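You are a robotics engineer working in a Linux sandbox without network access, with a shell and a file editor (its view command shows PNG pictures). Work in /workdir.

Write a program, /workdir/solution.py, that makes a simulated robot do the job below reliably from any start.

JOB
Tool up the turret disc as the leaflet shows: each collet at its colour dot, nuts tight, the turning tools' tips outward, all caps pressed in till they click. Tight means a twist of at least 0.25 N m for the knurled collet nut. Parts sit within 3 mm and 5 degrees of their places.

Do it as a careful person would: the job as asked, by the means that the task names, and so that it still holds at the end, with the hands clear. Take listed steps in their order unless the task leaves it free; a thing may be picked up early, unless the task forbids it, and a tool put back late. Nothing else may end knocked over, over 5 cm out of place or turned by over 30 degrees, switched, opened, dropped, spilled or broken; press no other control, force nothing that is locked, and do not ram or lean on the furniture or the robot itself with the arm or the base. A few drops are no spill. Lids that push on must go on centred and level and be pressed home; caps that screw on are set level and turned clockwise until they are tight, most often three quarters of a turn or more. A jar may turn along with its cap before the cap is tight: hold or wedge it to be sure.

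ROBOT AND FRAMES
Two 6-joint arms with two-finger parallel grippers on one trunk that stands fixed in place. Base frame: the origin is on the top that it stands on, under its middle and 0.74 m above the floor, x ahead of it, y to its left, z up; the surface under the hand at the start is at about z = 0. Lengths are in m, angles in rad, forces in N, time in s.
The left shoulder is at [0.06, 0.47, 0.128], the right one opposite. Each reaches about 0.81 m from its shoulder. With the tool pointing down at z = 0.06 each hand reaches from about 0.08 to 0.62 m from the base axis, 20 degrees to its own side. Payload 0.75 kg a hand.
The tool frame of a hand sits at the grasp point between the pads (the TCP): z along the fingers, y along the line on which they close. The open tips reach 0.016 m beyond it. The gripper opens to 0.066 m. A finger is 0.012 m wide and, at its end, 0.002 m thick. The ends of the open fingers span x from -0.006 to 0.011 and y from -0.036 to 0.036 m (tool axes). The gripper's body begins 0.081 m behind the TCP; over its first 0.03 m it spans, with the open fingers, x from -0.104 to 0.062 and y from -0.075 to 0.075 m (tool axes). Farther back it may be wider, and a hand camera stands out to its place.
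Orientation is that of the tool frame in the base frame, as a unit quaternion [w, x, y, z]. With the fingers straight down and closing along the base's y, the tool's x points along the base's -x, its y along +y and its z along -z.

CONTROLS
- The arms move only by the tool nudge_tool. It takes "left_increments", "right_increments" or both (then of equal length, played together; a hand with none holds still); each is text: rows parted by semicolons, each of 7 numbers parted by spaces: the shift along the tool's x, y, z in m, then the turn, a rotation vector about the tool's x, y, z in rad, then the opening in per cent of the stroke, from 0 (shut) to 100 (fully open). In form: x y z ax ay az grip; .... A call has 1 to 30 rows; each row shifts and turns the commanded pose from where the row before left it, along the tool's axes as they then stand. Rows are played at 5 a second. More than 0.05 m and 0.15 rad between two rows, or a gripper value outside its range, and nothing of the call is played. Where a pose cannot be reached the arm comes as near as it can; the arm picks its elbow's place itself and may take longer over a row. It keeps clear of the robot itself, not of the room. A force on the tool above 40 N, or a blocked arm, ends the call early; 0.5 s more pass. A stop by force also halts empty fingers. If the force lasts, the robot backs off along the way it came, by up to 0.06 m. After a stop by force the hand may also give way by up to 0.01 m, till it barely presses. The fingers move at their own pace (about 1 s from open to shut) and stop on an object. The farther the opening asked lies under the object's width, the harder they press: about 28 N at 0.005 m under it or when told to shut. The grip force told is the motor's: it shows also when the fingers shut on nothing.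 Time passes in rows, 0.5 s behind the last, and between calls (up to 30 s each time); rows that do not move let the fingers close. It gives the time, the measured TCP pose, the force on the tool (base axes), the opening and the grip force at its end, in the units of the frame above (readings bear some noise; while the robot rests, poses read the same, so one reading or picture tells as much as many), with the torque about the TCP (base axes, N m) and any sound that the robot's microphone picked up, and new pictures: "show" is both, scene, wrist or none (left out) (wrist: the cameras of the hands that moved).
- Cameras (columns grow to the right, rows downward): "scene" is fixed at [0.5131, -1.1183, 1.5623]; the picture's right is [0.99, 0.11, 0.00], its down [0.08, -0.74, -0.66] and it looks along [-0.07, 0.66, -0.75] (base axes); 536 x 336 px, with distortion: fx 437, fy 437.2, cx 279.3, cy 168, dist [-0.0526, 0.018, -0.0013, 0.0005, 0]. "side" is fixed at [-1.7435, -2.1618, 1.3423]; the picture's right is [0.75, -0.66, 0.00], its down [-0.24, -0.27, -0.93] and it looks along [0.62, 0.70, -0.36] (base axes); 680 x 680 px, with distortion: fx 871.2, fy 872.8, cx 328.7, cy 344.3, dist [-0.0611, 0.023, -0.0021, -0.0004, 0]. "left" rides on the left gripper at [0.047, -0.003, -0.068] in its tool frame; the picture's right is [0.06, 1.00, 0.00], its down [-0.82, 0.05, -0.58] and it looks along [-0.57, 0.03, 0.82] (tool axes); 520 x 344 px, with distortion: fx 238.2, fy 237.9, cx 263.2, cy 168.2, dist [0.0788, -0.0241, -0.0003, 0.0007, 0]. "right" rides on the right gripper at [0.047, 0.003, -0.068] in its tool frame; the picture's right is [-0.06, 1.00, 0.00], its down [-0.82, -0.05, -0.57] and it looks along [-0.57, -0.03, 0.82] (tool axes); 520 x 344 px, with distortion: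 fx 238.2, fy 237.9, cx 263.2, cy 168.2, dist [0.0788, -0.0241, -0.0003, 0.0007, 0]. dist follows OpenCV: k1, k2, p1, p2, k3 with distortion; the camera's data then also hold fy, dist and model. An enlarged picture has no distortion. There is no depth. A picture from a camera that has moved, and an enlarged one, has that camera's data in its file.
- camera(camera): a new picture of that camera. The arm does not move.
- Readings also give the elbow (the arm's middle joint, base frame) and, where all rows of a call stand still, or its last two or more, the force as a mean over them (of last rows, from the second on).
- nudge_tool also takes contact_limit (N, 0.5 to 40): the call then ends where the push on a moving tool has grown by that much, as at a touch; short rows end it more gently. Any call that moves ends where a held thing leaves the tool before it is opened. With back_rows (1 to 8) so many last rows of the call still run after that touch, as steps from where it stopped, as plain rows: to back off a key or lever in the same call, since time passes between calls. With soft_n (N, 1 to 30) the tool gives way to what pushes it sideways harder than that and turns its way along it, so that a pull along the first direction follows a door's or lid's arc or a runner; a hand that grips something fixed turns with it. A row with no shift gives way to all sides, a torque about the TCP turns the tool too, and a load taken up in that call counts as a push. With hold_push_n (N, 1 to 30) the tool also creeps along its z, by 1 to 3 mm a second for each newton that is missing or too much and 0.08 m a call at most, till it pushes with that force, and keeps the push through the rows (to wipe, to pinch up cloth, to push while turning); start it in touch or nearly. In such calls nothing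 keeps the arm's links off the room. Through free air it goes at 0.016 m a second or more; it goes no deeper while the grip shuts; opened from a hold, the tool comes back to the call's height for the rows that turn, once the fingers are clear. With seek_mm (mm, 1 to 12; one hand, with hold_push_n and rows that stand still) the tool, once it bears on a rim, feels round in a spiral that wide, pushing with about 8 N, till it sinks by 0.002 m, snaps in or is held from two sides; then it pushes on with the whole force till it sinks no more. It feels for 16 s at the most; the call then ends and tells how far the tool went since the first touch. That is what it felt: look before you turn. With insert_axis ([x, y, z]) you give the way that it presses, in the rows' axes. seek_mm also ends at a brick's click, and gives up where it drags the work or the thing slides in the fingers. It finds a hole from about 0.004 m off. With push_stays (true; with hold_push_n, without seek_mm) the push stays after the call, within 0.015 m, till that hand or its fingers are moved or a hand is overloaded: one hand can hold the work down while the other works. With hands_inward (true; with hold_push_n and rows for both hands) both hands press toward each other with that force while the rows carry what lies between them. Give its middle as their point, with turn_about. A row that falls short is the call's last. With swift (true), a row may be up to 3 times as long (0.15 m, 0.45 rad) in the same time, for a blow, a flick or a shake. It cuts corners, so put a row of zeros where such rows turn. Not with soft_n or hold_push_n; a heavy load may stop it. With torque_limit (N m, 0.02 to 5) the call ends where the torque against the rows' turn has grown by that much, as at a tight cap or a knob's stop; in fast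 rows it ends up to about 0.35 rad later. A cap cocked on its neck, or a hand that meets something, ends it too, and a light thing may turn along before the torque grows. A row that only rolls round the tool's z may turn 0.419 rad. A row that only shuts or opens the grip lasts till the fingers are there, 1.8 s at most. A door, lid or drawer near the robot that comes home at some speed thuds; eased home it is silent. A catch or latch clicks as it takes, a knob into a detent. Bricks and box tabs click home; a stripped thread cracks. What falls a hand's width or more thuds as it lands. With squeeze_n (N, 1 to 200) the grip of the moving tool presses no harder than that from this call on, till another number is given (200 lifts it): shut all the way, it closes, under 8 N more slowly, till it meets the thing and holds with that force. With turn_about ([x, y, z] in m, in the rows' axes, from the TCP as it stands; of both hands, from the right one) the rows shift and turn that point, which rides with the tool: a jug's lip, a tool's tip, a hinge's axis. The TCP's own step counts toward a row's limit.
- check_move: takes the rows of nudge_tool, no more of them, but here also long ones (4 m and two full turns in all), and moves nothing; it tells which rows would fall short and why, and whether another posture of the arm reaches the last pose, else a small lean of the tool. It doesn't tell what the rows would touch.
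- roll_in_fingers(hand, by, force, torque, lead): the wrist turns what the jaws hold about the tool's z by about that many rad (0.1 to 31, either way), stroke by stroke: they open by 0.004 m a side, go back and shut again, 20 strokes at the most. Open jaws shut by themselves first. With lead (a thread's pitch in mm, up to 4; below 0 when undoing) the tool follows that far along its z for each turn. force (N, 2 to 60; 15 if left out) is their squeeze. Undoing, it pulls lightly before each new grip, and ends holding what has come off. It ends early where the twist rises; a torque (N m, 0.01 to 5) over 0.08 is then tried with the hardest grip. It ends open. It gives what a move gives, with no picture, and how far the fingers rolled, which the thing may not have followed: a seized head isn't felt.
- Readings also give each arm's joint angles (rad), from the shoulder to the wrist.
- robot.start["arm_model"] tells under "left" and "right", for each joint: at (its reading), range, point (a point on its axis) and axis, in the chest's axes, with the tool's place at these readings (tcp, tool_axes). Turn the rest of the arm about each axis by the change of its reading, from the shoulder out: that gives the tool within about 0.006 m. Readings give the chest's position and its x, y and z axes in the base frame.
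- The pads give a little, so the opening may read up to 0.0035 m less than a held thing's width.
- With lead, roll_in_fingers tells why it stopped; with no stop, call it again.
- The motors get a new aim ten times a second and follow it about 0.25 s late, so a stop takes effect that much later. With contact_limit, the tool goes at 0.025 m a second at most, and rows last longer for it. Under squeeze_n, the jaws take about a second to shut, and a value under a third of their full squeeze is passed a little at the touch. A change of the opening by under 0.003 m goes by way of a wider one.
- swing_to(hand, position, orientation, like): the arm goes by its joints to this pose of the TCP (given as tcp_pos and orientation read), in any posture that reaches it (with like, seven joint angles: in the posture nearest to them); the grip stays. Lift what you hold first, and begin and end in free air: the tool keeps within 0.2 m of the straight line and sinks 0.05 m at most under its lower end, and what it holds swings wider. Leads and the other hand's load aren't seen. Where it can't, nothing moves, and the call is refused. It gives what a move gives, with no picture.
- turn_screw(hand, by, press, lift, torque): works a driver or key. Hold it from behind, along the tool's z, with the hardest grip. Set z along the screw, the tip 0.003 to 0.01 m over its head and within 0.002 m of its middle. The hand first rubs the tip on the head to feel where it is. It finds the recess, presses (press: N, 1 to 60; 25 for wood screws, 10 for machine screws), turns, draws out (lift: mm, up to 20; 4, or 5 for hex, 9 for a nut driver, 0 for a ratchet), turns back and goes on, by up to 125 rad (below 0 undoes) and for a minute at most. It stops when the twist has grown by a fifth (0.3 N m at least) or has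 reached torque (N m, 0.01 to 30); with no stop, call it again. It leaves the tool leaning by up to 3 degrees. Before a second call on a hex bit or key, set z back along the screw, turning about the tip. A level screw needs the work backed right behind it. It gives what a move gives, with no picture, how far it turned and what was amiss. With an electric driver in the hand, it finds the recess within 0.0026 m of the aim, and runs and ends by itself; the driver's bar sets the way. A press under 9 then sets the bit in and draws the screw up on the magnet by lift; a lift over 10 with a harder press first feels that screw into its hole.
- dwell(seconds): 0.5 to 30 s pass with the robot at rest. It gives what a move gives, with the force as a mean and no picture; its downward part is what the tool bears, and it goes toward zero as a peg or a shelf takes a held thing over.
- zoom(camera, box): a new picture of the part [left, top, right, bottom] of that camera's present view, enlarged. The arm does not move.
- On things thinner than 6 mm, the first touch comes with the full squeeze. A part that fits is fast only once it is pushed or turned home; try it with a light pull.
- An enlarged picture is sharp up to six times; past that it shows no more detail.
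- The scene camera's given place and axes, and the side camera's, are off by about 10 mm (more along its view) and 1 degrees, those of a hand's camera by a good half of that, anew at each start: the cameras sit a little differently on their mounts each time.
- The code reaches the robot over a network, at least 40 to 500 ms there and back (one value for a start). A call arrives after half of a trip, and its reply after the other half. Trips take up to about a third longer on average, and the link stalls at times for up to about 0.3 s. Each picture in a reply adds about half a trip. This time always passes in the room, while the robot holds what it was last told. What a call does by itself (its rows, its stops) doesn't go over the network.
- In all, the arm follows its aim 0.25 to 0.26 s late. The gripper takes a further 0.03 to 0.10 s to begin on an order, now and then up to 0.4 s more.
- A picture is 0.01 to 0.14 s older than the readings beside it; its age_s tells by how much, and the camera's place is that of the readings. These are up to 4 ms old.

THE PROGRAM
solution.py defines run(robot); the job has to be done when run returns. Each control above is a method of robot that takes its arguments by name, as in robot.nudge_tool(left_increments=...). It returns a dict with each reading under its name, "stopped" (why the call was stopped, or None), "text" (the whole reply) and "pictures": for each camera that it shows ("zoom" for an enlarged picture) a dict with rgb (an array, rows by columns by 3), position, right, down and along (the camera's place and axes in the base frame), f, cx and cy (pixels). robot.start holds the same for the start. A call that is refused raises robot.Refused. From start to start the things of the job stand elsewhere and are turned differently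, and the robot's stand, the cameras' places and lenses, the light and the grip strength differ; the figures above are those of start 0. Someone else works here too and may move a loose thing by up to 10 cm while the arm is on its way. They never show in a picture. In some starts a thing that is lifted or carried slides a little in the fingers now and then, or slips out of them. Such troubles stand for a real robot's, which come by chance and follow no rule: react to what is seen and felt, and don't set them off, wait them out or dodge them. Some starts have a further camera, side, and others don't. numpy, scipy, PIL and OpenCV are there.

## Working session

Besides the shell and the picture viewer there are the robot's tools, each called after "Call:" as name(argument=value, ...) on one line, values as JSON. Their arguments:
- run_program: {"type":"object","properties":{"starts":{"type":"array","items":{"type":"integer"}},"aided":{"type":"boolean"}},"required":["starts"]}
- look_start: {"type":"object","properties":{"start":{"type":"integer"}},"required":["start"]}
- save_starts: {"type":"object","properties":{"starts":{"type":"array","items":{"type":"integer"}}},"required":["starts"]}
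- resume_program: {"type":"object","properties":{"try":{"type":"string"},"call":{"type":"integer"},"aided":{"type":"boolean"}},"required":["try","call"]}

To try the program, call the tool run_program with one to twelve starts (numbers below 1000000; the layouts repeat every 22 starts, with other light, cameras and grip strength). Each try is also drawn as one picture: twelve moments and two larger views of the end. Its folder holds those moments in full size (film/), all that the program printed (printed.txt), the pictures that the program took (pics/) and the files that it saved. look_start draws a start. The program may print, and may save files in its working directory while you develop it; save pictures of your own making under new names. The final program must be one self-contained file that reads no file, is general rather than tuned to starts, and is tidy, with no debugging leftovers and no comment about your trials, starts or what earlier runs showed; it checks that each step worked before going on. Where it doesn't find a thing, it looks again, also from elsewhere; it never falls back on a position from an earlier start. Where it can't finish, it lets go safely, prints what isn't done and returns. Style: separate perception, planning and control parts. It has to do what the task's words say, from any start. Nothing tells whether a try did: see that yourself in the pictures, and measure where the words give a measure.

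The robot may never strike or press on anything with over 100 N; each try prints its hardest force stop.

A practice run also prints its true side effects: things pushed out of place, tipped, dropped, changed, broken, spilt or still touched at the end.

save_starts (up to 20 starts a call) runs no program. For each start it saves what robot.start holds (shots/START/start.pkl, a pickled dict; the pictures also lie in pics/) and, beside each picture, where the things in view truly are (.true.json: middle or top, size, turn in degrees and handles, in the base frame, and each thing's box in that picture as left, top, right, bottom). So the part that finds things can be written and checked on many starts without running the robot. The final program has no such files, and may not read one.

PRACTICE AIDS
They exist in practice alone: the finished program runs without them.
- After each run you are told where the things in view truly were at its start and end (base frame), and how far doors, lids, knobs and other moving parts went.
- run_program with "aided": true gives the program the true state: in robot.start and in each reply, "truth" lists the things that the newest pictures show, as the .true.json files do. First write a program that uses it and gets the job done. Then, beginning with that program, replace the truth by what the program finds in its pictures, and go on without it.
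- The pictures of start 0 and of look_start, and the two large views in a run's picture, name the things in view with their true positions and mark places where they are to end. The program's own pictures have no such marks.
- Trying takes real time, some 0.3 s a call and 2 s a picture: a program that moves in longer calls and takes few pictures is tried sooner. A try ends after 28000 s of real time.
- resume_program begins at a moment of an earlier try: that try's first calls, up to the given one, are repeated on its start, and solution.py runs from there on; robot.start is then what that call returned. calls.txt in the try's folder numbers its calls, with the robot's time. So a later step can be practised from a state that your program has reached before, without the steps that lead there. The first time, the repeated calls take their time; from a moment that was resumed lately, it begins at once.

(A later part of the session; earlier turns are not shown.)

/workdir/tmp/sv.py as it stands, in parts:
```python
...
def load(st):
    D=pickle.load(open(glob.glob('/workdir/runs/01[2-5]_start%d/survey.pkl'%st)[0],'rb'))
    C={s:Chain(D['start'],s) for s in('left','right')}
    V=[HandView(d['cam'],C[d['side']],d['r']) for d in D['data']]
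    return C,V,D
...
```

```bash
cd /workdir; cat > tmp/t45.py <<'P'
import pickle,sys,numpy as np
np.set_printoptions(precision=1,suppress=True,linewidth=220)
O=[o for r in sys.argv[1].split(',') for o in pickle.load(open('runs/%s/out.pkl'%r,'rb'))]
KP=np.array([43,265,227,10,37,10.])
for var in sorted({o[0] for o in O}):
    S=[]
    for v,na,npl,rows,T in O:
        if v!=var: continue
        Z=np.array([r[5] for r in rows if r[0]=='p' ]+[]); pre=[r for r in rows if r[0]!='p'][-1]
        Z=np.vstack([pre[5],Z]); lat=[np.hypot(np.interp(-z,-Z[:,2],Z[:,0]),np.interp(-z,-Z[:,2],Z[:,1]))*1000 for z in (0,)]
        S.append((na,npl,*lat,pre[5][2]*1000,Z[-1,2]*1000))
        if len(sys.argv)>2:
            print(var,' | '.join('%s %.1f,%.1f,%.1f'%(r[0],*r[1]*1000) for r in rows))
            if sys.argv[2]=='2':
                for a,b in zip(rows,rows[1:]): print('     ',b[0],'dq',(b[2]-a[2])*1000,'lead',(b[3]-b[2])*1000,'tau/kp',(b[4]/KP*1000)[[1,2,4]])
    S=np.array(S); print(var,'calls',S[:,:2].mean(0),'lat',np.sort(S[:,2]).round(2),'hover',np.sort(S[:,3]),'end',np.sort(S[:,4]))
P
python tmp/t45.py 032_start134 1; python tmp/t45.py 032_start134 2 | head -70
```

```text
G m -1.0,10.2,-0.3 | a -0.3,9.8,-0.5 | p 0.1,0.8,-0.5 | p -0.0,-2.0,0.3 | p 0.2,-4.2,-0.4
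G m 1.8,7.9,-1.3 | a 1.9,7.1,-0.8 | a 0.6,6.3,0.6 | a -0.8,6.9,-0.0 | a -0.5,6.3,-0.6 | a -0.4,6.2,-0.5 | p 0.2,0.8,-0.5 | p 0.3,-1.0,0.3 | p 0.8,-3.8,0.1
G m -0.2,7.3,0.6 | a -0.1,6.2,-0.3 | p -0.2,-0.9,-0.0 | p -0.0,-3.8,-0.0
G m -1.0,9.0,-2.5 | a -1.0,8.1,-2.2 | a -0.9,7.6,-0.4 | a -0.8,7.2,0.2 | a -0.3,7.1,0.0 | p 0.8,0.9,-0.2 | p 0.7,-2.6,0.0 | p 1.2,-4.6,-0.0
G m 1.0,10.5,-1.1 | a -0.6,12.2,-1.5 | a -0.4,10.9,0.9 | a -0.6,10.3,-0.6 | a -1.0,11.6,-0.7 | a -1.1,12.2,0.4 | a -0.6,12.4,0.5 | a 0.2,12.3,0.7 | a 0.6,12.1,0.7 | a 0.3,11.0,-0.0 | p 0.1,7.2,-0.9 | p 0.0,1.2,-1.0 | p -0.1,0.8,-1.0 | p -0.5,-3.7,-2.1
G m -0.1,7.7,1.0 | a 0.1,6.8,1.0 | a 0.8,7.3,-1.1 | a 0.8,7.8,-1.2 | a 0.7,7.5,-0.3 | a 0.3,6.5,0.6 | a 0.3,6.8,-1.1 | a 0.3,7.8,-1.9 | a 0.1,7.6,0.7 | a -0.0,7.6,-0.3 | p 0.4,6.1,-1.4 | p 0.2,2.0,-2.1 | p 0.3,-2.0,-3.4 | p 0.4,-3.0,-3.2 | p 0.3,-4.4,-2.9
G m 0.3,7.8,-3.5 | a 0.6,6.8,-3.4 | a 0.6,5.3,-1.1 | a 0.6,4.7,0.8 | a 0.0,4.3,-3.7 | a -0.3,4.5,-4.1 | a -0.2,5.0,-2.7 | a 0.3,4.6,-1.4 | a 0.2,4.9,-0.1 | p 0.5,1.8,1.1 | p 0.7,0.8,1.4 | p 1.0,-3.2,1.5 | p 0.9,-3.8,1.8
G m -0.6,9.5,-2.4 | a 0.0,9.9,-2.3 | a -0.7,9.7,-1.6 | a -0.7,9.3,-0.9 | a 0.2,9.6,-0.7 | a 0.1,9.2,1.9 | a 0.5,9.8,-2.6 | a -0.0,9.7,-2.5 | a -0.0,10.1,-2.3 | a 0.1,11.9,-1.1 | a -0.1,11.7,0.0 | p 0.1,3.3,0.1 | p -0.5,-0.2,0.6 | p -0.7,-1.5,0.6 | p -0.4,-3.2,0.9 | p -0.6,-5.8,1.2
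G m 2.3,10.2,-3.3 | a 0.1,9.8,-3.4 | a -0.3,8.2,-1.4 | a -0.6,8.5,0.8 | a -0.7,8.6,-2.9 | a -0.9,9.4,-4.2 | a -1.0,9.6,-1.8 | a -0.0,10.6,-0.1 | p 1.0,2.8,0.8 | p 1.1,0.8,2.3 | p 1.1,-1.0,2.2 | p 1.2,-2.3,2.0 | p 1.0,-5.1,1.8
G m -0.9,8.7,-0.5 | a -0.3,8.0,-0.7 | a -0.3,8.0,-0.7 | a -0.4,7.9,-0.6 | a -0.4,7.9,-0.5 | p -0.2,1.8,-0.6 | p -0.2,-0.3,-0.3 | p -0.6,-3.0,0.1 | p -0.4,-5.1,0.2
G calls [6.8 3.8] lat [0.2 0.4 0.4 0.6 0.7 0.8 1.  1.7 2.1 2.5] hover [ 4.8  5.7  5.9  7.1  7.3  7.6  9.3 10.5 11.  11.7] end [-7.4 -6.3 -5.  -4.9 -4.6 -4.6 -3.9 -3.7 -2.7 -2.1]
H m 1.5,9.9,-1.0 | a -0.0,9.0,-0.4 | p -0.2,0.2,0.1 | p -0.1,-2.5,0.2 | p -0.2,-5.4,0.6
H m 0.0,9.7,-1.5 | a -1.0,8.8,-1.7 | a -1.1,8.1,-0.2 | a -0.1,6.4,1.4 | a -0.7,6.9,-1.3 | a -0.6,6.7,-1.9 | a -0.5,6.7,-0.9 | a 0.0,6.7,-0.6 | a -0.1,6.1,0.5 | p 0.0,1.1,1.0 | p -0.6,-1.5,1.0 | p -0.9,-3.7,1.3
H m -0.9,10.8,-1.3 | a -1.4,8.9,0.0 | a 0.2,8.5,0.4 | p -0.0,2.2,0.2 | p 0.2,0.5,-0.2 | p 0.0,-2.2,-0.1 | p 0.3,-4.0,-0.2
H m -1.7,8.1,1.2 | a -2.0,6.3,0.1 | a -0.4,6.5,-0.2 | p -0.6,0.2,-0.4 | p -0.7,-3.4,-0.3 | p -0.5,-7.2,-0.2
H m -0.6,11.3,-0.8 | a -0.4,11.0,1.0 | a -0.0,10.7,0.5 | p -0.4,5.8,0.0 | p -0.3,1.5,-0.5 | p -0.1,0.1,-0.6 | p -0.1,-2.5,-0.0 | p -0.3,-3.5,0.0 | p -0.1,-5.8,0.2
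H m 0.2,10.6,-0.8 | a 0.1,9.7,-0.3 | p 0.1,7.8,0.5 | p 0.1,2.8,0.8 | p 0.4,-1.2,0.9 | p 0.3,-2.1,1.1 | p 0.2,-6.2,1.1
H m -0.2,7.8,-3.5 | a 0.9,6.5,-3.1 | a 0.4,6.3,0.5 | p 0.2,1.3,0.5 | p 0.3,-0.6,0.9 | p 0.2,-3.3,0.7 | p 0.3,-6.8,1.9
H m -0.5,9.6,-1.8 | a -0.5,7.5,-1.9 | a -0.3,7.3,-1.6 | a -0.9,7.9,-1.2 | a -0.9,7.9,0.1 | a -0.8,7.5,0.6 | a -0.2,7.3,-1.7 | a -0.3,7.7,-2.2 | a -1.1,8.2,-2.4 | a -1.1,7.8,-0.7 | a -0.9,7.8,-0.3 | a 0.3,7.6,-1.1 | a 0.2,7.3,-0.9 | p 0.3,3.2,-0.9 | p 0.2,0.0,-1.2 | p 0.2,-0.2,-1.2 | p 0.4,-3.8,-0.8
H m -0.7,15.2,-3.9 | a -1.3,13.3,-3.2 | a -1.4,12.3,1.8 | a -0.5,11.2,-2.7 | a -0.4,11.9,-2.9 | a -0.2,11.4,0.7 | a -0.9,11.0,-1.6 | a -1.0,12.2,-2.7 | a -1.1,11.8,-1.1 | a -0.8,12.0,0.2 | a 1.3,9.6,0.4 | a -0.1,11.0,-1.0 | a -0.5,11.1,-1.8 | p -0.9,1.8,-1.7 | p -1.0,-1.6,-1.5 | p -1.0,-1.9,-1.4 | p -0.8,-5.3,-1.0
H m -0.9,7.4,-0.8 | a 0.8,6.6,-0.9 | a 0.9,5.6,-0.1 | a 0.9,5.6,-0.1 | a 0.9,5.6,-0.2 | a -0.3,5.4,-0.5 | p -0.4,1.0,-0.6 | p -0.6,-1.1,-0.9 | p -0.2,-3.2,-1.1 | p -0.3,-6.5,-1.0
H calls [5.7 4. ] lat [0.2 0.3 0.6 0.8 0.9 1.  1.1 1.1 1.3 2.1] hover [ 5.1  6.3  6.5  6.6  6.7  8.6  8.7  8.9  9.3 11.3] end [-7.3 -7.2 -6.5 -5.6 -5.1 -5.1 -4.8 -4.4 -4.2 -2.4]
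I m 0.4,9.7,-1.8 | a 0.3,9.3,-1.8 | a 0.5,8.8,-0.7 | a 0.5,8.6,0.4 | a 0.5,8.1,1.2 | a 0.4,8.1,-1.5 | a 0.4,8.2,-1.7 | a 0.5,8.6,-1.5 | a 0.1,9.1,-1.0 | a 0.0,9.0,-0.4 | p 0.2,4.0,-0.0 | p 0.4,1.0,0.2 | p 0.2,-1.8,0.6 | p 0.2,-2.0,0.7 | p 0.1,-4.3,1.1
I m -1.1,9.5,-0.5 | a 0.4,8.6,-0.4 | p 1.0,0.6,-0.1 | p 2.1,-1.4,0.2 | p 2.2,-5.9,0.3
I m -0.8,9.7,-0.2 | a 0.7,8.8,0.2 | a 0.8,8.8,0.1 | a 0.7,8.8,-0.0 | a 0.4,8.8,-0.1 | p 0.3,2.9,-0.4 | p 0.3,0.3,-0.3 | p 0.3,-1.8,-0.2 | p 0.4,-3.9,-0.2
I m -2.1,8.5,-0.5 | a 0.1,8.1,-0.6 | a 1.0,7.6,-1.2 | a 1.2,6.5,-0.1 | a 0.9,6.3,0.3 | a 0.0,6.4,0.6 | a 1.1,6.1,-0.1 | a 0.9,6.6,-1.0 | a 0.2,6.6,-0.8 | a 1.2,7.0,-0.4 | a 1.1,6.9,-0.2 | a 1.1,7.0,-0.1 | a 0.8,7.0,-0.2 | p -0.5,0.9,-0.6 | p -0.6,-2.0,-0.2 | p -0.7,-4.7,0.1
I m -0.1,8.8,0.7 | a -0.1,6.6,-0.5 | p 0.1,7.3,-1.7 | p 0.1,2.4,-1.1 | p -0.1,-0.8,-0.8 | p -0.0,-2.7,-1.1 | p -0.4,-5.1,-1.0
I m 2.4,13.6,-2.1 | a -0.5,11.9,-0.8 | a -0.5,11.9,-0.8 | a -0.5,12.5,-1.3 | a -0.7,10.9,0.2 | a -1.0,10.3,-0.0 | a -0.9,9.9,-2.8 | a -0.6,11.9,-3.7 | a 0.4,11.1,-0.7 | a 0.3,10.8,-0.3 | p 0.4,6.0,0.2 | p -0.5,0.8,0.8 | p -0.2,-1.4,1.3 | p -0.6,-2.5,2.1 | p -0.4,-4.2,0.7
I m 0.4,7.2,-3.3 | a 0.2,4.9,-2.7 | a 0.5,4.9,-1.1 | a 0.6,4.6,0.0 | a 0.4,4.5,-1.4 | a 1.1,4.5,-1.6 | a 1.0,3.9,-1.0 | a 1.0,3.9,-1.0 | a 1.1,4.5,-1.0 | a 0.4,5.1,0.2 | p -0.1,1.4,0.4 | p -0.5,0.1,0.6 | p -0.5,-2.7,0.4 | p -0.3,-5.3,1.0
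I m -1.4,10.9,-2.2 | a -0.1,10.1,-2.5 | a 0.9,9.7,-1.7 | a 1.0,9.7,-1.1 | a 0.5,9.4,1.0 | a 0.1,9.2,-3.2 | a 0.1,9.1,-3.3 | a 0.3,9.1,-0.7 | a 0.3,9.2,-0.5 | p 0.7,2.9,0.4 | p 0.7,-1.2,0.7 | p 0.5,-2.8,1.6 | p 0.7,-5.9,1.2
I m -2.9,14.1,-3.0 | a -0.2,12.6,-3.2 | a 0.6,12.0,-0.7 | a -0.0,11.5,0.3 | p 0.3,1.2,1.0 | p 0.2,-0.3,1.7 | p 0.2,-4.6,1.4
I m 1.4,7.2,-1.0 | a 1.2,6.9,-1.1 | a 0.4,6.6,-1.1 | a 0.1,6.2,-0.2 | p -0.1,1.2,-0.0 | p 0.3,-1.7,-0.2 | p 0.2,-4.2,0.2
I calls [6.9 3.9] lat [0.1 0.5 0.5 0.8 0.9 1.  1.  1.4 1.5 1.6] hover [ 5.2  5.9  6.   6.9  8.3  8.6  8.7  8.8 10.5 12. ] end [-6.2 -5.6 -4.9 -4.7 -4.4 -4.1 -4.1 -3.5 -3.3 -2.7]
G m -1.0,10.2,-0.3 | a -0.3,9.8,-0.5 | p 0.1,0.8,-0.5 | p -0.0,-2.0,0.3 | p 0.2,-4.2,-0.4
      a dq [-1.2  1.   0.7 -1.2 -0.2  1.4] lead [-3.4  5.5  2.9  1.9 -1.  -2.1] tau/kp [  1.7  -2.3 -12.9]
      p dq [-3.6 24.2 -0.6  4.4  0.1 -4.8] lead [ 0.3  6.2  3.4 -2.5 -1.   2.7] tau/kp [ -0.7  -5.3 -19.3]
      p dq [-0.   5.9 -0.9  0.3 -2.2 -0.1] lead [ 0.3  7.8  4.3 -2.8  1.2  2.8] tau/kp [  2.4  -0.4 -12.8]
      p dq [-1.1  6.   2.2  1.1  0.2  3. ] lead [ 1.4  7.7  2.1 -3.9  0.9 -0.2] tau/kp [  0.3  -4.  -14.3]
G m 1.8,7.9,-1.3 | a 1.9,7.1,-0.8 | a 0.6,6.3,0.6 | a -0.8,6.9,-0.0 | a -0.5,6.3,-0.6 | a -0.4,6.2,-0.5 | p 0.2,0.8,-0.5 | p 0.3,-1.0,0.3 | p 0.8,-3.8,0.1
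      a dq [-0.5  1.4 -0.1 -0.3 -1.8 -1.7] lead [ 7.3  3.4 -9.7 -0.4  0.7  1.6] tau/kp [ -0.4  -7.4 -32.5]
      a dq [ 4.7  1.4 -3.3 -1.  -1.8 -1.1] lead [ 7.4  2.  -8.7  0.6  2.5  2.8] tau/kp [ -1.3 -10.3 -31.5]
      a dq [ 4.3 -0.8  0.9  0.1  1.8  3.9] lead [ 4.4  2.8  7.1  0.4  0.7 -1.2] tau/kp [ 2.1  4.6 13.7]
      a dq [-0.4  0.6  3.7 -1.  -2.1  1.3] lead [-3.3  2.2 -0.1  1.4  2.8 -2.5] tau/kp [ 1.7  6.  10.9]
      a dq [-0.3  0.4 -0.4  0.1  0.3  1.6] lead [-4.3  1.8 -7.5  1.3  2.5 -4.1] tau/kp [ -1.   -4.3 -12.1]
      p dq [-2.3 16.9  0.8  0.1 -1.6 -4.2] lead [-2.   7.  -8.2  1.3  4.1  0.1] tau/kp [  0.   -7.8 -25.5]
      p dq [-0.3  3.6 -0.4 -0.4 -3.   1.3] lead [-1.8 11.3 -7.9  1.7  7.2 -1.2] tau/kp [  3.1   1.1 -15.4]
      p dq [-1.8  9.5  0.2  0.6  0.9 -0.1] lead [ 0.   8.3 -8.1  1.2  6.3 -1.2] tau/kp [  1.4  -4.3 -19.3]
G m -0.2,7.3,0.6 | a -0.1,6.2,-0.3 | p -0.2,-0.9,-0.0 | p -0.0,-3.8,-0.0
      a dq [ 1.1  3.3  3.7 -1.8 -0.9 -2.9] lead [-0.2  2.   4.2  2.5  2.1  2.2] tau/kp [ 3.   3.  -3.8]
      p dq [ 1.5 22.2  1.9 -1.3 -4.1  3.5] lead [-1.6  3.   2.3  3.8  6.1 -1.3] tau/kp [ 2.   0.7 -3.4]
      p dq [-2.5  8.3  2.3  2.3 -2.7 -3. ] lead [0.8 7.2 0.1 1.6 8.8 1.7] tau/kp [  3.7   3.3 -10.8]
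G m -1.0,9.0,-2.5 | a -1.0,8.1,-2.2 | a -0.9,7.6,-0.4 | a -0.8,7.2,0.2 | a -0.3,7.1,0.0 | p 0.8,0.9,-0.2 | p 0.7,-2.6,0.0 | p 1.2,-4.6,-0.0
      a dq [ 0.3  5.  -2.1 -0.   1.6  0.1] lead [ -4.6   4.6 -11.1  -0.6  -2.5  -0.4] tau/kp [ -0.4  -9.8 -33.9]
      a dq [-1.1 -0.6 -4.2  1.1 -2.4  1.2] lead [ -6.4   5.1 -13.1  -1.7  -0.1  -1.6] tau/kp [ -1.9  -9.4 -33.1]
      a dq [ 0.2  0.5 -1.  -0.8 -1.4  0.2] lead [-9.1  4.6 -2.6 -0.9  1.3 -1.8] tau/kp [  1.   -0.2 -10. ]
      a dq [-1.7  0.1  0.6 -0.1 -0.4  0.1] lead [-9.6  4.6 -3.2 -0.8  1.7 -1.9] tau/kp [ 1.   1.1 -4.6]
      p dq [-3.5 23.7 -0.7 -0.2  1.4 -3.9] lead [-6.1  4.9 -2.6 -0.6  0.3  2. ] tau/kp [ 1.4 -2.  -9.5]
      p dq [-0.6 11.7  0.8  1.1 -1.5  0.4] lead [-5.6  4.  -3.4 -1.7  1.8  1.5] tau/kp [  0.4  -4.9 -18.6]
      p dq [-2.2  7.3  0.3  0.6  0.2 -4. ] lead [-3.4  8.4 -3.7 -2.3  1.6  5.6] tau/kp [  2.1  -1.8 -18.3]
G m 1.0,10.5,-1.1 | a -0.6,12.2,-1.5 | a -0.4,10.9,0.9 | a -0.6,10.3,-0.6 | a -1.0,11.6,-0.7 | a -1.1,12.2,0.4 | a -0.6,12.4,0.5 | a 0.2,12.3,0.7 | a 0.6,12.1,0.7 | a 0.3,11.0,-0.0 | p 0.1,7.2,-0.9 | p 0.0,1.2,-1.0 | p -0.1,0.8,-1.0 | p -0.5,-3.7,-2.1
      a dq [ 4.1  1.1 -5.8 -1.8  7.8  1.3] lead [ 0.  -7.6 -4.   1.3 -6.7 -1.9] tau/kp [-8.4 -8.3 -8.2]
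      a dq [ 0.4 -1.7 -2.7 -1.3 -7.3  0.2] lead [-3.  -5.9 -8.5  2.6  0.5 -2.1] tau/kp [-8.1 -6.5 -3.2]
      a dq [-0.2  1.   6.6  1.1 -0.7  3. ] lead [-0.8 -6.8  2.5  1.5  1.2 -5.2] tau/kp [-3.5  2.8 31.2]
      a dq [-0.2  0.3 -4.4  1.9  5.1 -3.5] lead [-2.4 -7.2 -3.9 -0.4 -3.9 -1.7] tau/kp [-3.8  2.9 26.1]
      a dq [ 0.  -2.1 -3.   0.7 -1.1 -1.6] lead [-4.  -5.1 -5.5 -1.1 -2.8 -0. ] tau/kp [-5.8 -6.4 -7.7]
      a dq [-1.1  0.5 -1.7  0.   1.4 -0.9] lead [-4.8 -5.5 -1.9 -1.2 -4.3  0.8] tau/kp [-3.8 -1.5  5.8]
      a dq [-2.1 -0.6  0.4  1.  -1.3 -2.2] lead [-3.7 -5.  -2.3 -2.1 -3.   3.1] tau/kp [-4.9 -3.1  3.5]
      a dq [ 0.5  1.1 -1.5 -2.7  1.2  0.7] lead [-1.4 -6.1 10.   0.6 -4.2  2.3] tau/kp [ 2.5 13.4 57.2]
      a dq [ 0.6 -2.5 10.6  0.  -8.2  1.2] lead [ 2.1 -3.6  1.8  0.6  4.   1.1] tau/kp [ 2.3 14.5 63. ]
      p dq [ 0.2 10.3 -0.4  0.4  3.8 -2.7] lead [ 1.9 17.6  2.2  0.1  0.2  3.8] tau/kp [  2.4  -2.4 -19.6]
      p dq [ 0.9 12.   0.4 -1.3 -0.4  6.2] lead [ 1.  17.2  1.8  1.5  0.6 -2.4] tau/kp [  0.   -4.8 -21.7]
      p dq [-1.5  1.4 -0.2  3.7  0.8 -1.8] lead [ 2.5 19.9  2.  -2.2 -0.1 -0.5] tau/kp [ 4.2  2.7 -5.4]
      p dq [ 1.7 13.8 -3.3 -2.   8.2  1.7] lead [ 0.8 10.2  5.3 -0.2 -8.3 -2.2] tau/kp [ -1.7  -9.6 -41.5]
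G m -0.1,7.7,1.0 | a 0.1,6.8,1.0 | a 0.8,7.3,-1.1 | a 0.8,7.8,-1.2 | a 0.7,7.5,-0.3 | a 0.3,6.5,0.6 | a 0.3,6.8,-1.1 | a 0.3,7.8,-1.9 | a 0.1,7.6,0.7 | a -0.0,7.6,-0.3 | p 0.4,6.1,-1.4 | p 0.2,2.0,-2.1 | p 0.3,-2.0,-3.4 | p 0.4,-3.0,-3.2 | p 0.3,-4.4,-2.9
      a dq [-1.  -1.5  5.3  0.8 -5.6  0.6] lead [ 0.  -8.3  4.3 -1.4  6.6 -0.3] tau/kp [ 2.7 15.4 65.1]
      a dq [ 0.2 -1.   7.8 -3.3  0.5 -0.2] lead [-0.2 -7.3  1.8  1.9  6.1 -0.1] tau/kp [-2.8  3.5 33.8]
      a dq [ 0.  -0.6 -0.   0.   0.6  0.1] lead [ 3.1 -6.7 -9.7  1.9  5.5 -0.2] tau/kp [-4.8  1.8 24.6]
      a dq [ 0.   2.  -5.7  0.3  2.1 -6.1] lead [ 4.6 -8.7 -7.9  1.5  3.4  5.9] tau/kp [-6.3 -1.7 13.2]
      a dq [ 1.4 -3.5  5.1 -0.9 -8.9  2.8] lead [ 4.5 -5.2 -8.7  2.4 12.4  3. ] tau/kp [-1.8 10.4 57. ]
      a dq [-0.1  2.2  2.4  0.2  4.4 -2.1] lead [ 1.1 -7.5  5.7  2.2  7.9  5.1] tau/kp [ 2.  14.2 66.6]
      a dq [ 0.5 -1.4  1.7 -0.7  1.5  0.5] lead [  0.6  -6.1 -11.5   3.    6.5   4.6] tau/kp [-5.6 -3.1  3. ]
      a dq [ 0.1 -0.6 -8.8  0.5 -1.4  0.5] lead [ 0.5 -5.5 -8.8  2.4  7.8  4.2] tau/kp [-5.8 -3.   8.9]
      a dq [-0.7  1.5  1.9  1.9  1.9 -0.7] lead [ 1.2 -7.   6.6  0.5  5.9  4.8] tau/kp [ 1.4 10.7 53.4]
      p dq [ 0.3  1.3  7.3 -2.4 -3.1  0.3] lead [ 0.9 20.8 -0.8  2.9  9.   4.5] tau/kp [ 4.1  2.5 -4.1]
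      p dq [ 0.2  6.3  7.2  0.3 -4.6 -0.4] lead [ 0.6 24.8 -8.   2.6 13.6  5. ] tau/kp [ 5.8  4.  -4.6]
      p dq [-0.5 12.4  0.2  0.8  5.3  1.7] lead [ 1.2 17.  -8.2  1.8  8.3  3.3] tau/kp [ -3.7 -13.8 -51.5]
      p dq [-0.7  3.3 -2.3  0.9  1.7 -0.7] lead [ 1.9 18.2 -5.9  0.9  6.6  4. ] tau/kp [  1.   -6.4 -41.1]
      p dq [ 0.6  2.9 -0.8 -0.7 -0.3  0.5] lead [ 1.3 19.9 -5.1  1.7  6.9  3.5] tau/kp [  1.7  -5.  -36.4]
G m 0.3,7.8,-3.5 | a 0.6,6.8,-3.4 | a 0.6,5.3,-1.1 | a 0.6,4.7,0.8 | a 0.0,4.3,-3.7 | a -0.3,4.5,-4.1 | a -0.2,5.0,-2.7 | a 0.3,4.6,-1.4 | a 0.2,4.9,-0.1 | p 0.5,1.8,1.1 | p 0.7,0.8,1.4 | p 1.0,-3.2,1.5 | p 0.9,-3.8,1.8
      a dq [-0.5  2.7  0.2 -0.4 -0.9 -0.4] lead [ -0.5   7.2 -17.7   1.    2.1  -0.3] tau/kp [  0.2  -4.3 -22.3]
      a dq [ 0.4  0.5 -2.9 -0.5 -5.8  0.5] lead [  2.9   6.7 -23.6   1.6   7.9  -0.8] tau/kp [ -2.2 -11.3 -30.7]
      a dq [-0.3  3.6 -7.2  0.4  1.6 -0.4] lead [  4.9   3.1 -19.2   1.2   6.2  -0.5] tau/kp [ -1.3 -10.  -27.3]
      a dq [ 2.5  0.  15.9 -0.6 -1.7 -3.7] lead [ 4.   3.  -7.6  1.8  8.   3.2] tau/kp [ 3.2  6.8 15.3]
      a dq [-1.8  1.1 -0.6  3.6  2.3 -5.2] lead [  2.8   2.  -16.7  -1.8   5.7   8.4] tau/kp [-0.1  0.9  0.2]
      a dq [-1.3 -1.6 -4.4  1.1  0.1  1. ] lead [  2.3   3.5 -22.9  -2.9   5.6   7.4] tau/kp [ -3.   -9.5 -20.8]
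      a dq [-1.   0.2 -3.  -1.2 -1.5  7.5] lead [  1.9   3.4 -27.1  -1.7   7.2  -0.1] tau/kp [ -2.9  -7.7 -21.5]
      a dq [ 1.7 -0.3 -5.2 -1.3  1.2  2. ] lead [ -0.7   3.7 -25.7  -0.4   5.9  -2.1] tau/kp [ -3.1  -9.1 -20.9]
      p dq [-2.  10.6 -3.6  0.9 -0.8 -4.1] lead [  1.3  10.2 -22.1  -1.3   6.7   2. ] tau/kp [ -1.3  -9.4 -32.3]
      p dq [-0.3  3.  -0.1 -0.4 -0.9 -0.2] lead [  1.6  14.4 -21.9  -1.    7.6   2.2] tau/kp [  0.8  -5.1 -30.3]
      p dq [-0.8 13.   1.  -0.2 -1.8 -0.8] lead [  2.4   8.6 -22.9  -0.7   9.4   3. ] tau/kp [ -0.3  -7.7 -23.8]
      p dq [ 0.2  1.3 -0.2  0.  -1.1  0.2] lead [  2.2  14.5 -22.7  -0.7  10.5   2.8] tau/kp [  1.2  -3.3 -24.2]
G m -0.6,9.5,-2.4 | a 0.0,9.9,-2.3 | a -0.7,9.7,-1.6 | a -0.7,9.3,-0.9 | a 0.2,9.6,-0.7 | a 0.1,9.2,1.9 | a 0.5,9.8,-2.6 | a -0.0,9.7,-2.5 | a -0.0,10.1,-2.3 | a 0.1,11.9,-1.1 | a -0.1,11.7,0.0 | p 0.1,3.3,0.1 | p -0.5,-0.2,0.6 | p -0.7,-1.5,0.6 | p -0.4,-3.2,0.9 | p -0.6,-5.8,1.2
      a dq [-0.3 -3.9  2.  -2.  -2.9  9. ] lead [ -2.9  -7.4 -14.7   1.3   2.7  -9.7] tau/kp [-2.7  0.7 12.5]Traceback (most recent call last):
  File "/workdir/tmp/t45.py", line 15, in <module>
    for a,b in zip(rows,rows[1:]): print('     ',b[0],'dq',(b[2]-a[2])*1000,'lead',(b[3]-b[2])*1000,'tau/kp',(b[4]/KP*1000)[[1,2,4]])
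                                   ~~~~~^^^^^^^^^^^^^^^^^^^^^^^^^^^^^^^^^^^^^^^^^^^^^^^^^^^^^^^^^^^^^^^^^^^^^^^^^^^^^^^^^^^^^^^^^^^^^
BrokenPipeError: [Errno 32] Broken pipe
```

```bash
cd /workdir && wc -l src/*.py && cat tmp/mk.sh && ls runs | tail -8
```

```text
   278 src/a_geometry.py
   113 src/b_kinematics.py
   194 src/c_view.py
   239 src/d_catalogue.py
    45 src/e_fitting.py
    55 src/f_calibration.py
    79 src/g_world.py
   191 src/h_search.py
    53 src/i_survey.py
    49 src/j_tracking.py
   101 src/k_clearance.py
   215 src/l_grasps.py
    71 src/m_lookout.py
   182 src/n_routes.py
    26 src/o_strokes.py
   233 src/p_arm.py
   138 src/q_scout.py
   102 src/r_handling.py
   145 src/s_fitter.py
    90 src/t_job.py
  2599 total
#!/bin/bash
# usage: mk.sh [extra.py]  -> solution.py = src/*.py (+ extra)
cd /workdir; python - "$@" <<'P'
import glob,sys
parts=[open(f).read().strip('\n') for f in sorted(glob.glob('src/*.py'))+sys.argv[1:]]
open('solution.py','w').write('\n\n\n'.join(parts)+'\n')
P
python -m py_compile solution.py && wc -l solution.py
028_start134
029_start134
029_start135
029_start136
030_start134
031_start134
031_start136
032_start134
```

```bash
cd /workdir && cat src/p_arm.py
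```

```text
# =============================================================================
# Control: one arm
# =============================================================================

class Trouble(Exception):
    """A step did not go as it should; spot is where things may no longer be as they were seen."""

    def __init__(self, message, spot=None):
        super().__init__(message)
        self.spot = spot


class GiveUp(Exception):
    """The job cannot be finished."""


class Link:
    """The robot, and its latest reply."""

    def __init__(self, robot):
        self.robot = robot
        self.reply = robot.start
        self.snaps = 0

    def call(self, control, **arguments):
        try:
            reply = getattr(self.robot, control)(**arguments)
        except self.robot.Refused as refusal:
            raise Trouble(f"{control} was refused: {refusal}") from refusal
        self.reply = {**self.reply, **reply}
        self.snaps += "snap" in str(reply.get("heard"))
        return reply


class Arm:
    # How far each joint trails its command before friction lets it move.
    PLAY = np.array([2.4, 12, 9, 2.2, 3.8, 2.4]) * 1e-3
    STROKE = 66.0

    def __init__(self, link, side):
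        self.link, self.side = link, side
        self.chain = Chain(link.reply, side)
        self.command = self.joints   # the joint angles that the motors aim at, less the arm's sag
        self.opening = self.STROKE
        self.lens = HandView(link.reply["pictures"][side], self.chain, link.reply)
        self.held = None    # the thing in the fingers
        self.grasp = None   # how it was meant to be held
        self.grip = None    # its pose in the tool's frame

    @property
    def reading(self):
        return self.chain.read_tool(self.link.reply)

    @property
    def joints(self):
        return self.chain.joints_for(self.reading)

    @property
    def tool(self):
        """Where the tool truly is."""
        return self.chain.true_tool(self.reading, self.joints)

    @property
    def idle_command(self):
        """The command, as far as the joints' play accounts for it."""
        return self.joints + np.clip(self.command - self.joints, -self.PLAY, self.PLAY)

    @property
    def push(self):
        """How much farther than that the command lies beyond the tool."""
        return (self.chain.links(self.command)[2] - self.chain.links(self.idle_command)[2])[:3, 3]

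    @property
    def gap(self):
        return self.link.reply[self.side + "_finger_gap"] / MM

    @property
    def force(self):
        return np.array(self.link.reply[self.side + "_wrist_force"])

    def moving_bodies(self):
        hand = (hand_shape(round(self.gap)), np.eye(4))
        return [hand, (self.held.shape, self.grip)] if self.held else [hand]

    def send(self, steps, **options):
        """Play steps of the tool, each along its own axes; returns the last reply."""
        opening = min(100.0, 100 * self.opening / self.STROKE)
        rows = [" ".join(f"{value:.6f}" for value in (*step, opening)) for step in steps]
        for first in range(0, len(rows), 30):
            last = first + 30 >= len(rows)
            arguments = {**options, "show": options.get("show", "none") if last else "none"}
            reply = self.link.call("nudge_tool", **{self.side + "_increments": ";".join(rows[first:first + 30])}, **arguments)
            if reply["stopped"]:
                self.command = self.joints
                break
        if self.held:
            self.held.frame = self.tool @ self.grip
            if self.gap < self.grasp.width - 6 or "left the tool" in (reply["stopped"] or ""):
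                thing, self.held = self.held, None
                thing.frame = shift(z=-thing.frame[2, 3]) @ thing.frame
                raise Trouble(f"the {thing.kind.name} slipped from the {self.side} hand", thing.middle)
        return reply

    def rest(self, rows=1, **options):
        return self.send([np.zeros(6)] * rows, **options)

    def set_opening(self, opening, **options):
        self.opening = opening
        return self.rest(**options)

    def move(self, waypoints, straight=False, speed=0.2, near=False, **options):
        """Go through true tool poses, by straight lines or by the joints, allowing for the joints' play.

        What the arm falls short by is put down to its sag, unless it is near things that it may touch.
        """
        chain = self.chain
        before, lead, steps = self.joints, self.idle_command - self.joints, []
        for waypoint in waypoints:
            goal = chain.joints_for(chain.reading_for(waypoint))
            way = np.sign(goal - before) * (np.abs(goal - before) > 0.12 * self.PLAY)
            needed = np.clip(0.4 * np.abs(goal - before), 0.3 * self.PLAY, self.PLAY)
            lead = np.where(way != 0, way * np.maximum(way * lead, needed), lead)
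            steps += self.steps_between(self.command, before + lead, goal + lead, straight, speed)
            if waypoint is not waypoints[-1]:
                steps.append(np.zeros(6))
            before, self.command = goal, goal + lead
        reply = self.send(steps, **options)
        if not near:
            self.command = self.idle_command
        return reply

    def steps_between(self, command, a, b, straight, speed):
        """Rows that take the command, which is now near the joint angles a, from there to b."""
        start, end = self.chain.links(a)[2], self.chain.links(b)[2]
        count = max(1, math.ceil(np.abs(b - a).max() / 0.16), math.ceil(np.linalg.norm((end - start)[:3, 3]) / speed * 5))
        while True:
            times = np.linspace(0, 1, count + 1)
            shares = times - 0.6 * np.sin(2 * math.pi * times) / (2 * math.pi)
            poses = [blend(start, end, share) if straight else self.chain.links(a + (b - a) * share)[2] for share in shares]
            steps = [untwist(inverse(p) @ q) for p, q in zip([self.chain.links(command)[2]] + poses[1:], poses[1:])]
            if all(np.linalg.norm(step[:3]) < 0.048 and np.linalg.norm(step[3:]) < 0.145 for step in steps):
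                return steps
            count += 1 + count // 10

    def nudge(self, offset):
        """Shift the command without turning it; returns whether nothing stopped the arm."""
        command = self.chain.links(self.command)[2]
        self.command = self.chain.joints_for(shift(*offset) @ command)
        return not self.send([np.r_[offset @ command[:3, :3], 0, 0, 0]])["stopped"]

    def relax(self):
        """Take off whatever push the arm exerts."""
        if np.linalg.norm(self.push) > 1.5 * MM:
            self.nudge(-self.push)

    def glide(self, target, way, point=(0, 0, 0), step=0.012, give=5 * MM, within=np.inf):
        """Go along a line till a point that rides with the tool is level with its place in the target pose.

        Each step also mends the point's error across the line, and the last steps are short till that is
        within the given distance; with None, the tool is left to follow whatever guides it. Returns False,
        with the push taken off, where something holds the tool back by more than give.
        """
        error = apply(target, point) - apply(self.tool, point)
        patience = math.ceil(error @ way / step) + 8
        for count in range(patience + 12):
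            short = error @ way
            if short < 0.5 * MM:
                break
            across, advance = (error - way * short) * (within is not None), min(step, short + 0.5 * MM)
            if within and np.linalg.norm(across) > within and count < patience:
                advance = np.clip(short - 4 * MM, 0.5 * MM, step)
            if count == 0 and within and not self.is_heading(target, way):
                free = not self.move([shift(*way * (advance - short)) @ target], straight=True, speed=0.07, near=True)["stopped"]
            else:
                free = self.nudge(across + way * advance)
            error = apply(target, point) - apply(self.tool, point)
            if not free or self.push @ way > give:
                self.relax()
                break
        return error @ way < 2.5 * MM

    def is_heading(self, target, way):
        """Whether the tool is turned as in the target pose, with the joints' play taken up along the way."""
        lead = (self.chain.links(self.command)[2] - self.reading)[:3, 3]
        return lead @ way > MM and np.linalg.norm(rotvec(target[:3, :3].T @ self.tool[:3, :3])) < 1.2 * DEG

    def view(self):
        reply = self.link.call("camera", camera=self.side)
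        return HandView(reply["pictures"][self.side], self.chain, self.link.reply)

    def zoom(self, points, most=6.0):
        """An enlarged view that holds the points."""
        pixels = self.lens.project(apply(inverse(self.tool @ self.chain.true_mount()), points))
        reply = self.link.call("zoom", camera=self.side, box=self.lens.box_round(pixels, most))
        return HandView(reply["pictures"]["zoom"], self.chain, self.link.reply)


class Crew:
    """Both arms, moving among the things of the world and keeping out of each other's way."""

    def __init__(self, robot):
        self.link = Link(robot)
        self.arms = [Arm(self.link, side) for side in ("left", "right")]
        self.world = World([arm.chain for arm in self.arms])
        self.lowest = VANTAGE_HEIGHT - 0.035   # travel stays this high till the table's things are known

    def other(self, arm):
        return self.arms[1 - self.arms.index(arm)]

    def arm_for(self, hold):
        return next(arm for arm in self.arms if arm.chain is hold.chain)

    def travel(self, arm, goal):
        """Move an arm to a pose, round the things and the other hand."""
        other = self.other(arm)
        bodies = self.world.bodies(arm.held) + [(hand_shape(round(other.gap)), other.tool)]
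        path = plan_path(arm.chain, Obstacles(bodies), arm.moving_bodies(), arm.tool, goal, self.lowest)
        if path is None:
            raise Trouble(f"the {arm.side} arm has no clear way")
        reply = arm.move(path)
        if reply["stopped"]:
            raise Trouble(f"the {arm.side} arm was stopped on its way: {reply['stopped']}", arm.tool[:3, 3])

    def park(self, arm):
        if np.linalg.norm(arm.tool[:3, 3] - vantage(arm.chain, 0.2)[:3, 3]) > 0.03:
            self.travel(arm, vantage(arm.chain, 0.2))

    def go(self, arm, goal):
        """Move an arm to a pose, with the other one out of the way."""
        other = self.other(arm)
        if (other.tool[1, 3] - goal[1, 3]) * np.sign(other.chain.shoulder[1]) < 0.4 or abs(other.tool[1, 3]) < 0.3:
            self.park(other)
        self.travel(arm, goal)
```

```bash
cd /workdir && cat src/r_handling.py
```

```text
# =============================================================================
# Control: taking, passing on and letting go
# =============================================================================

class Handler:
    PRESENT = 0.33

    def __init__(self, crew):
        self.crew, self.world = crew, crew.world

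    def pick(self, thing, hold):
        """Take a thing from where it rests and lift it clear, unless it turns out to need another grasp."""
        arm = self.crew.arm_for(hold)
        thing.frame, arm.opening = hold.frame, hold.opening
        self.crew.go(arm, hold.tool @ shift(z=-BACK_OFF))
        self.confirm(arm, thing)
        if np.abs(apply(thing.frame, thing.shape.corners) - apply(hold.frame, thing.shape.corners)).max() > 7 * MM:
            return
        obstacles = Obstacles(self.world.bodies(thing))
        rise = next((z for z in (0.04, 0.06) if obstacles.clearance(thing.shape, shift(z=z) @ thing.frame) > 4 * MM), 0.08)
        self.grab(arm, thing, hold.grasp)
        self.take_up(arm, thing, hold.grasp)
        if not arm.glide(shift(z=rise) @ arm.tool, UP, step=0.014, give=0.02):
            raise Trouble(f"the {thing.kind.name} does not come up")

    def confirm(self, arm, thing):
        view = arm.zoom(apply(thing.frame, thing.shape.middle + 1.3 * (thing.shape.corners - thing.shape.middle)), 4)
        score, frame = sight_resting(self.world, view, thing)
        if score < self.PRESENT:
            raise Trouble(f"the {thing.kind.name} is not where it was seen", thing.middle)
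        thing.frame = frame

    def grab(self, arm, thing, grasp):
        """Bring the open fingers round a thing and shut them."""
        tool = thing.frame @ grasp.frame
        arm.move([tool @ shift(z=-0.026)], straight=True, speed=0.1)
        if not arm.glide(tool, tool[:3, 2], PAD[:3, 3], step=8 * MM, give=7 * MM, within=1.2 * MM):
            raise Trouble(f"something keeps the {arm.side} hand from the {thing.kind.name}", thing.middle)
        arm.set_opening(0)
        if not -4 < arm.gap - grasp.width < 2:
            raise Trouble(f"the fingers shut to {arm.gap:.0f} mm on the {thing.kind.name}", thing.middle)

    @staticmethod
    def take_up(arm, thing, grasp):
        arm.held, arm.grasp = thing, grasp._replace(held=True)
        arm.grip = between_fingers(inverse(arm.tool) @ thing.frame, grasp)

    def check_grip(self, arm):
        """Look how the held part sits in the fingers."""
        thing = arm.held
        view = arm.zoom(apply(thing.frame, thing.shape.corners), 4)
        fit = sight_held(view, arm.tool, thing.shape, between_fingers(arm.grip, arm.grasp))
        arm.grip, thing.frame = inverse(arm.tool) @ fit.frame, fit.frame

    @staticmethod
    def let_go(arm, opening, back_off=True):
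        """Open the fingers and draw the hand back."""
        arm.held = None
        arm.set_opening(opening)
        if back_off:
            tool = arm.tool
            arm.glide(tool @ shift(z=-0.03), -tool[:3, 2], step=0.016, give=0.02)
            arm.move([tool @ shift(z=-BACK_OFF)], straight=True, speed=0.12)

    def draw_clear(self, arm):
        """Take a hand that is among the things, or at the other hand, out the way it came."""
        other = self.crew.other(arm)
        bodies = self.world.bodies(arm.held) + ([] if arm.held else [(hand_shape(round(other.gap)), other.tool)])
        cramped = Obstacles(bodies).clearance_along(arm.moving_bodies(), [arm.tool]) < 0.015
        if arm.held and cramped:
            arm.glide(shift(z=0.04) @ arm.tool, UP, give=0.03)
        elif not arm.held and (cramped or arm.opening == 0):
            self.let_go(arm, arm.opening or min(arm.STROKE, arm.gap + 12), cramped)

    def set_down(self, hold):
        """Put the held part on the table."""
        arm = self.crew.arm_for(hold)
        self.crew.go(arm, shift(z=0.03) @ hold.frame @ inverse(arm.grip))
        self.check_grip(arm)
        tool, thing = hold.frame @ inverse(arm.grip), arm.held
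        arm.glide(shift(z=5 * MM) @ tool, -UP)
        arm.glide(shift(z=-4 * MM) @ tool, -UP, step=4 * MM, give=4 * MM, within=None)
        arm.relax()
        if arm.tool[2, 3] > tool[2, 3] + 5 * MM:
            raise Trouble(f"something lies where the {thing.kind.name} was to be put down", thing.middle)
        thing.frame = shift(*(thing.frame - hold.frame)[:2, 3]) @ hold.frame
        self.let_go(arm, hold.opening)

    def hand_over(self, giving, taking):
        """Pass the held part to the other hand."""
        giver, taker = self.crew.arm_for(giving), self.crew.arm_for(taking)
        thing = giver.held
        self.crew.go(giver, giving.tool)
        self.check_grip(giver)
        taker.opening = taking.opening
        self.crew.travel(taker, thing.frame @ taking.grasp.frame @ shift(z=-BACK_OFF))
        view = taker.zoom(apply(thing.frame, thing.shape.corners), 4)
        thing.frame = sight_offered(view, thing, giver.moving_bodies()[0][0], giver.tool).frame
        self.grab(taker, thing, taking.grasp)
        self.take_up(taker, thing, taking.grasp)
        self.let_go(giver, giving.opening)
        self.crew.park(giver)
```

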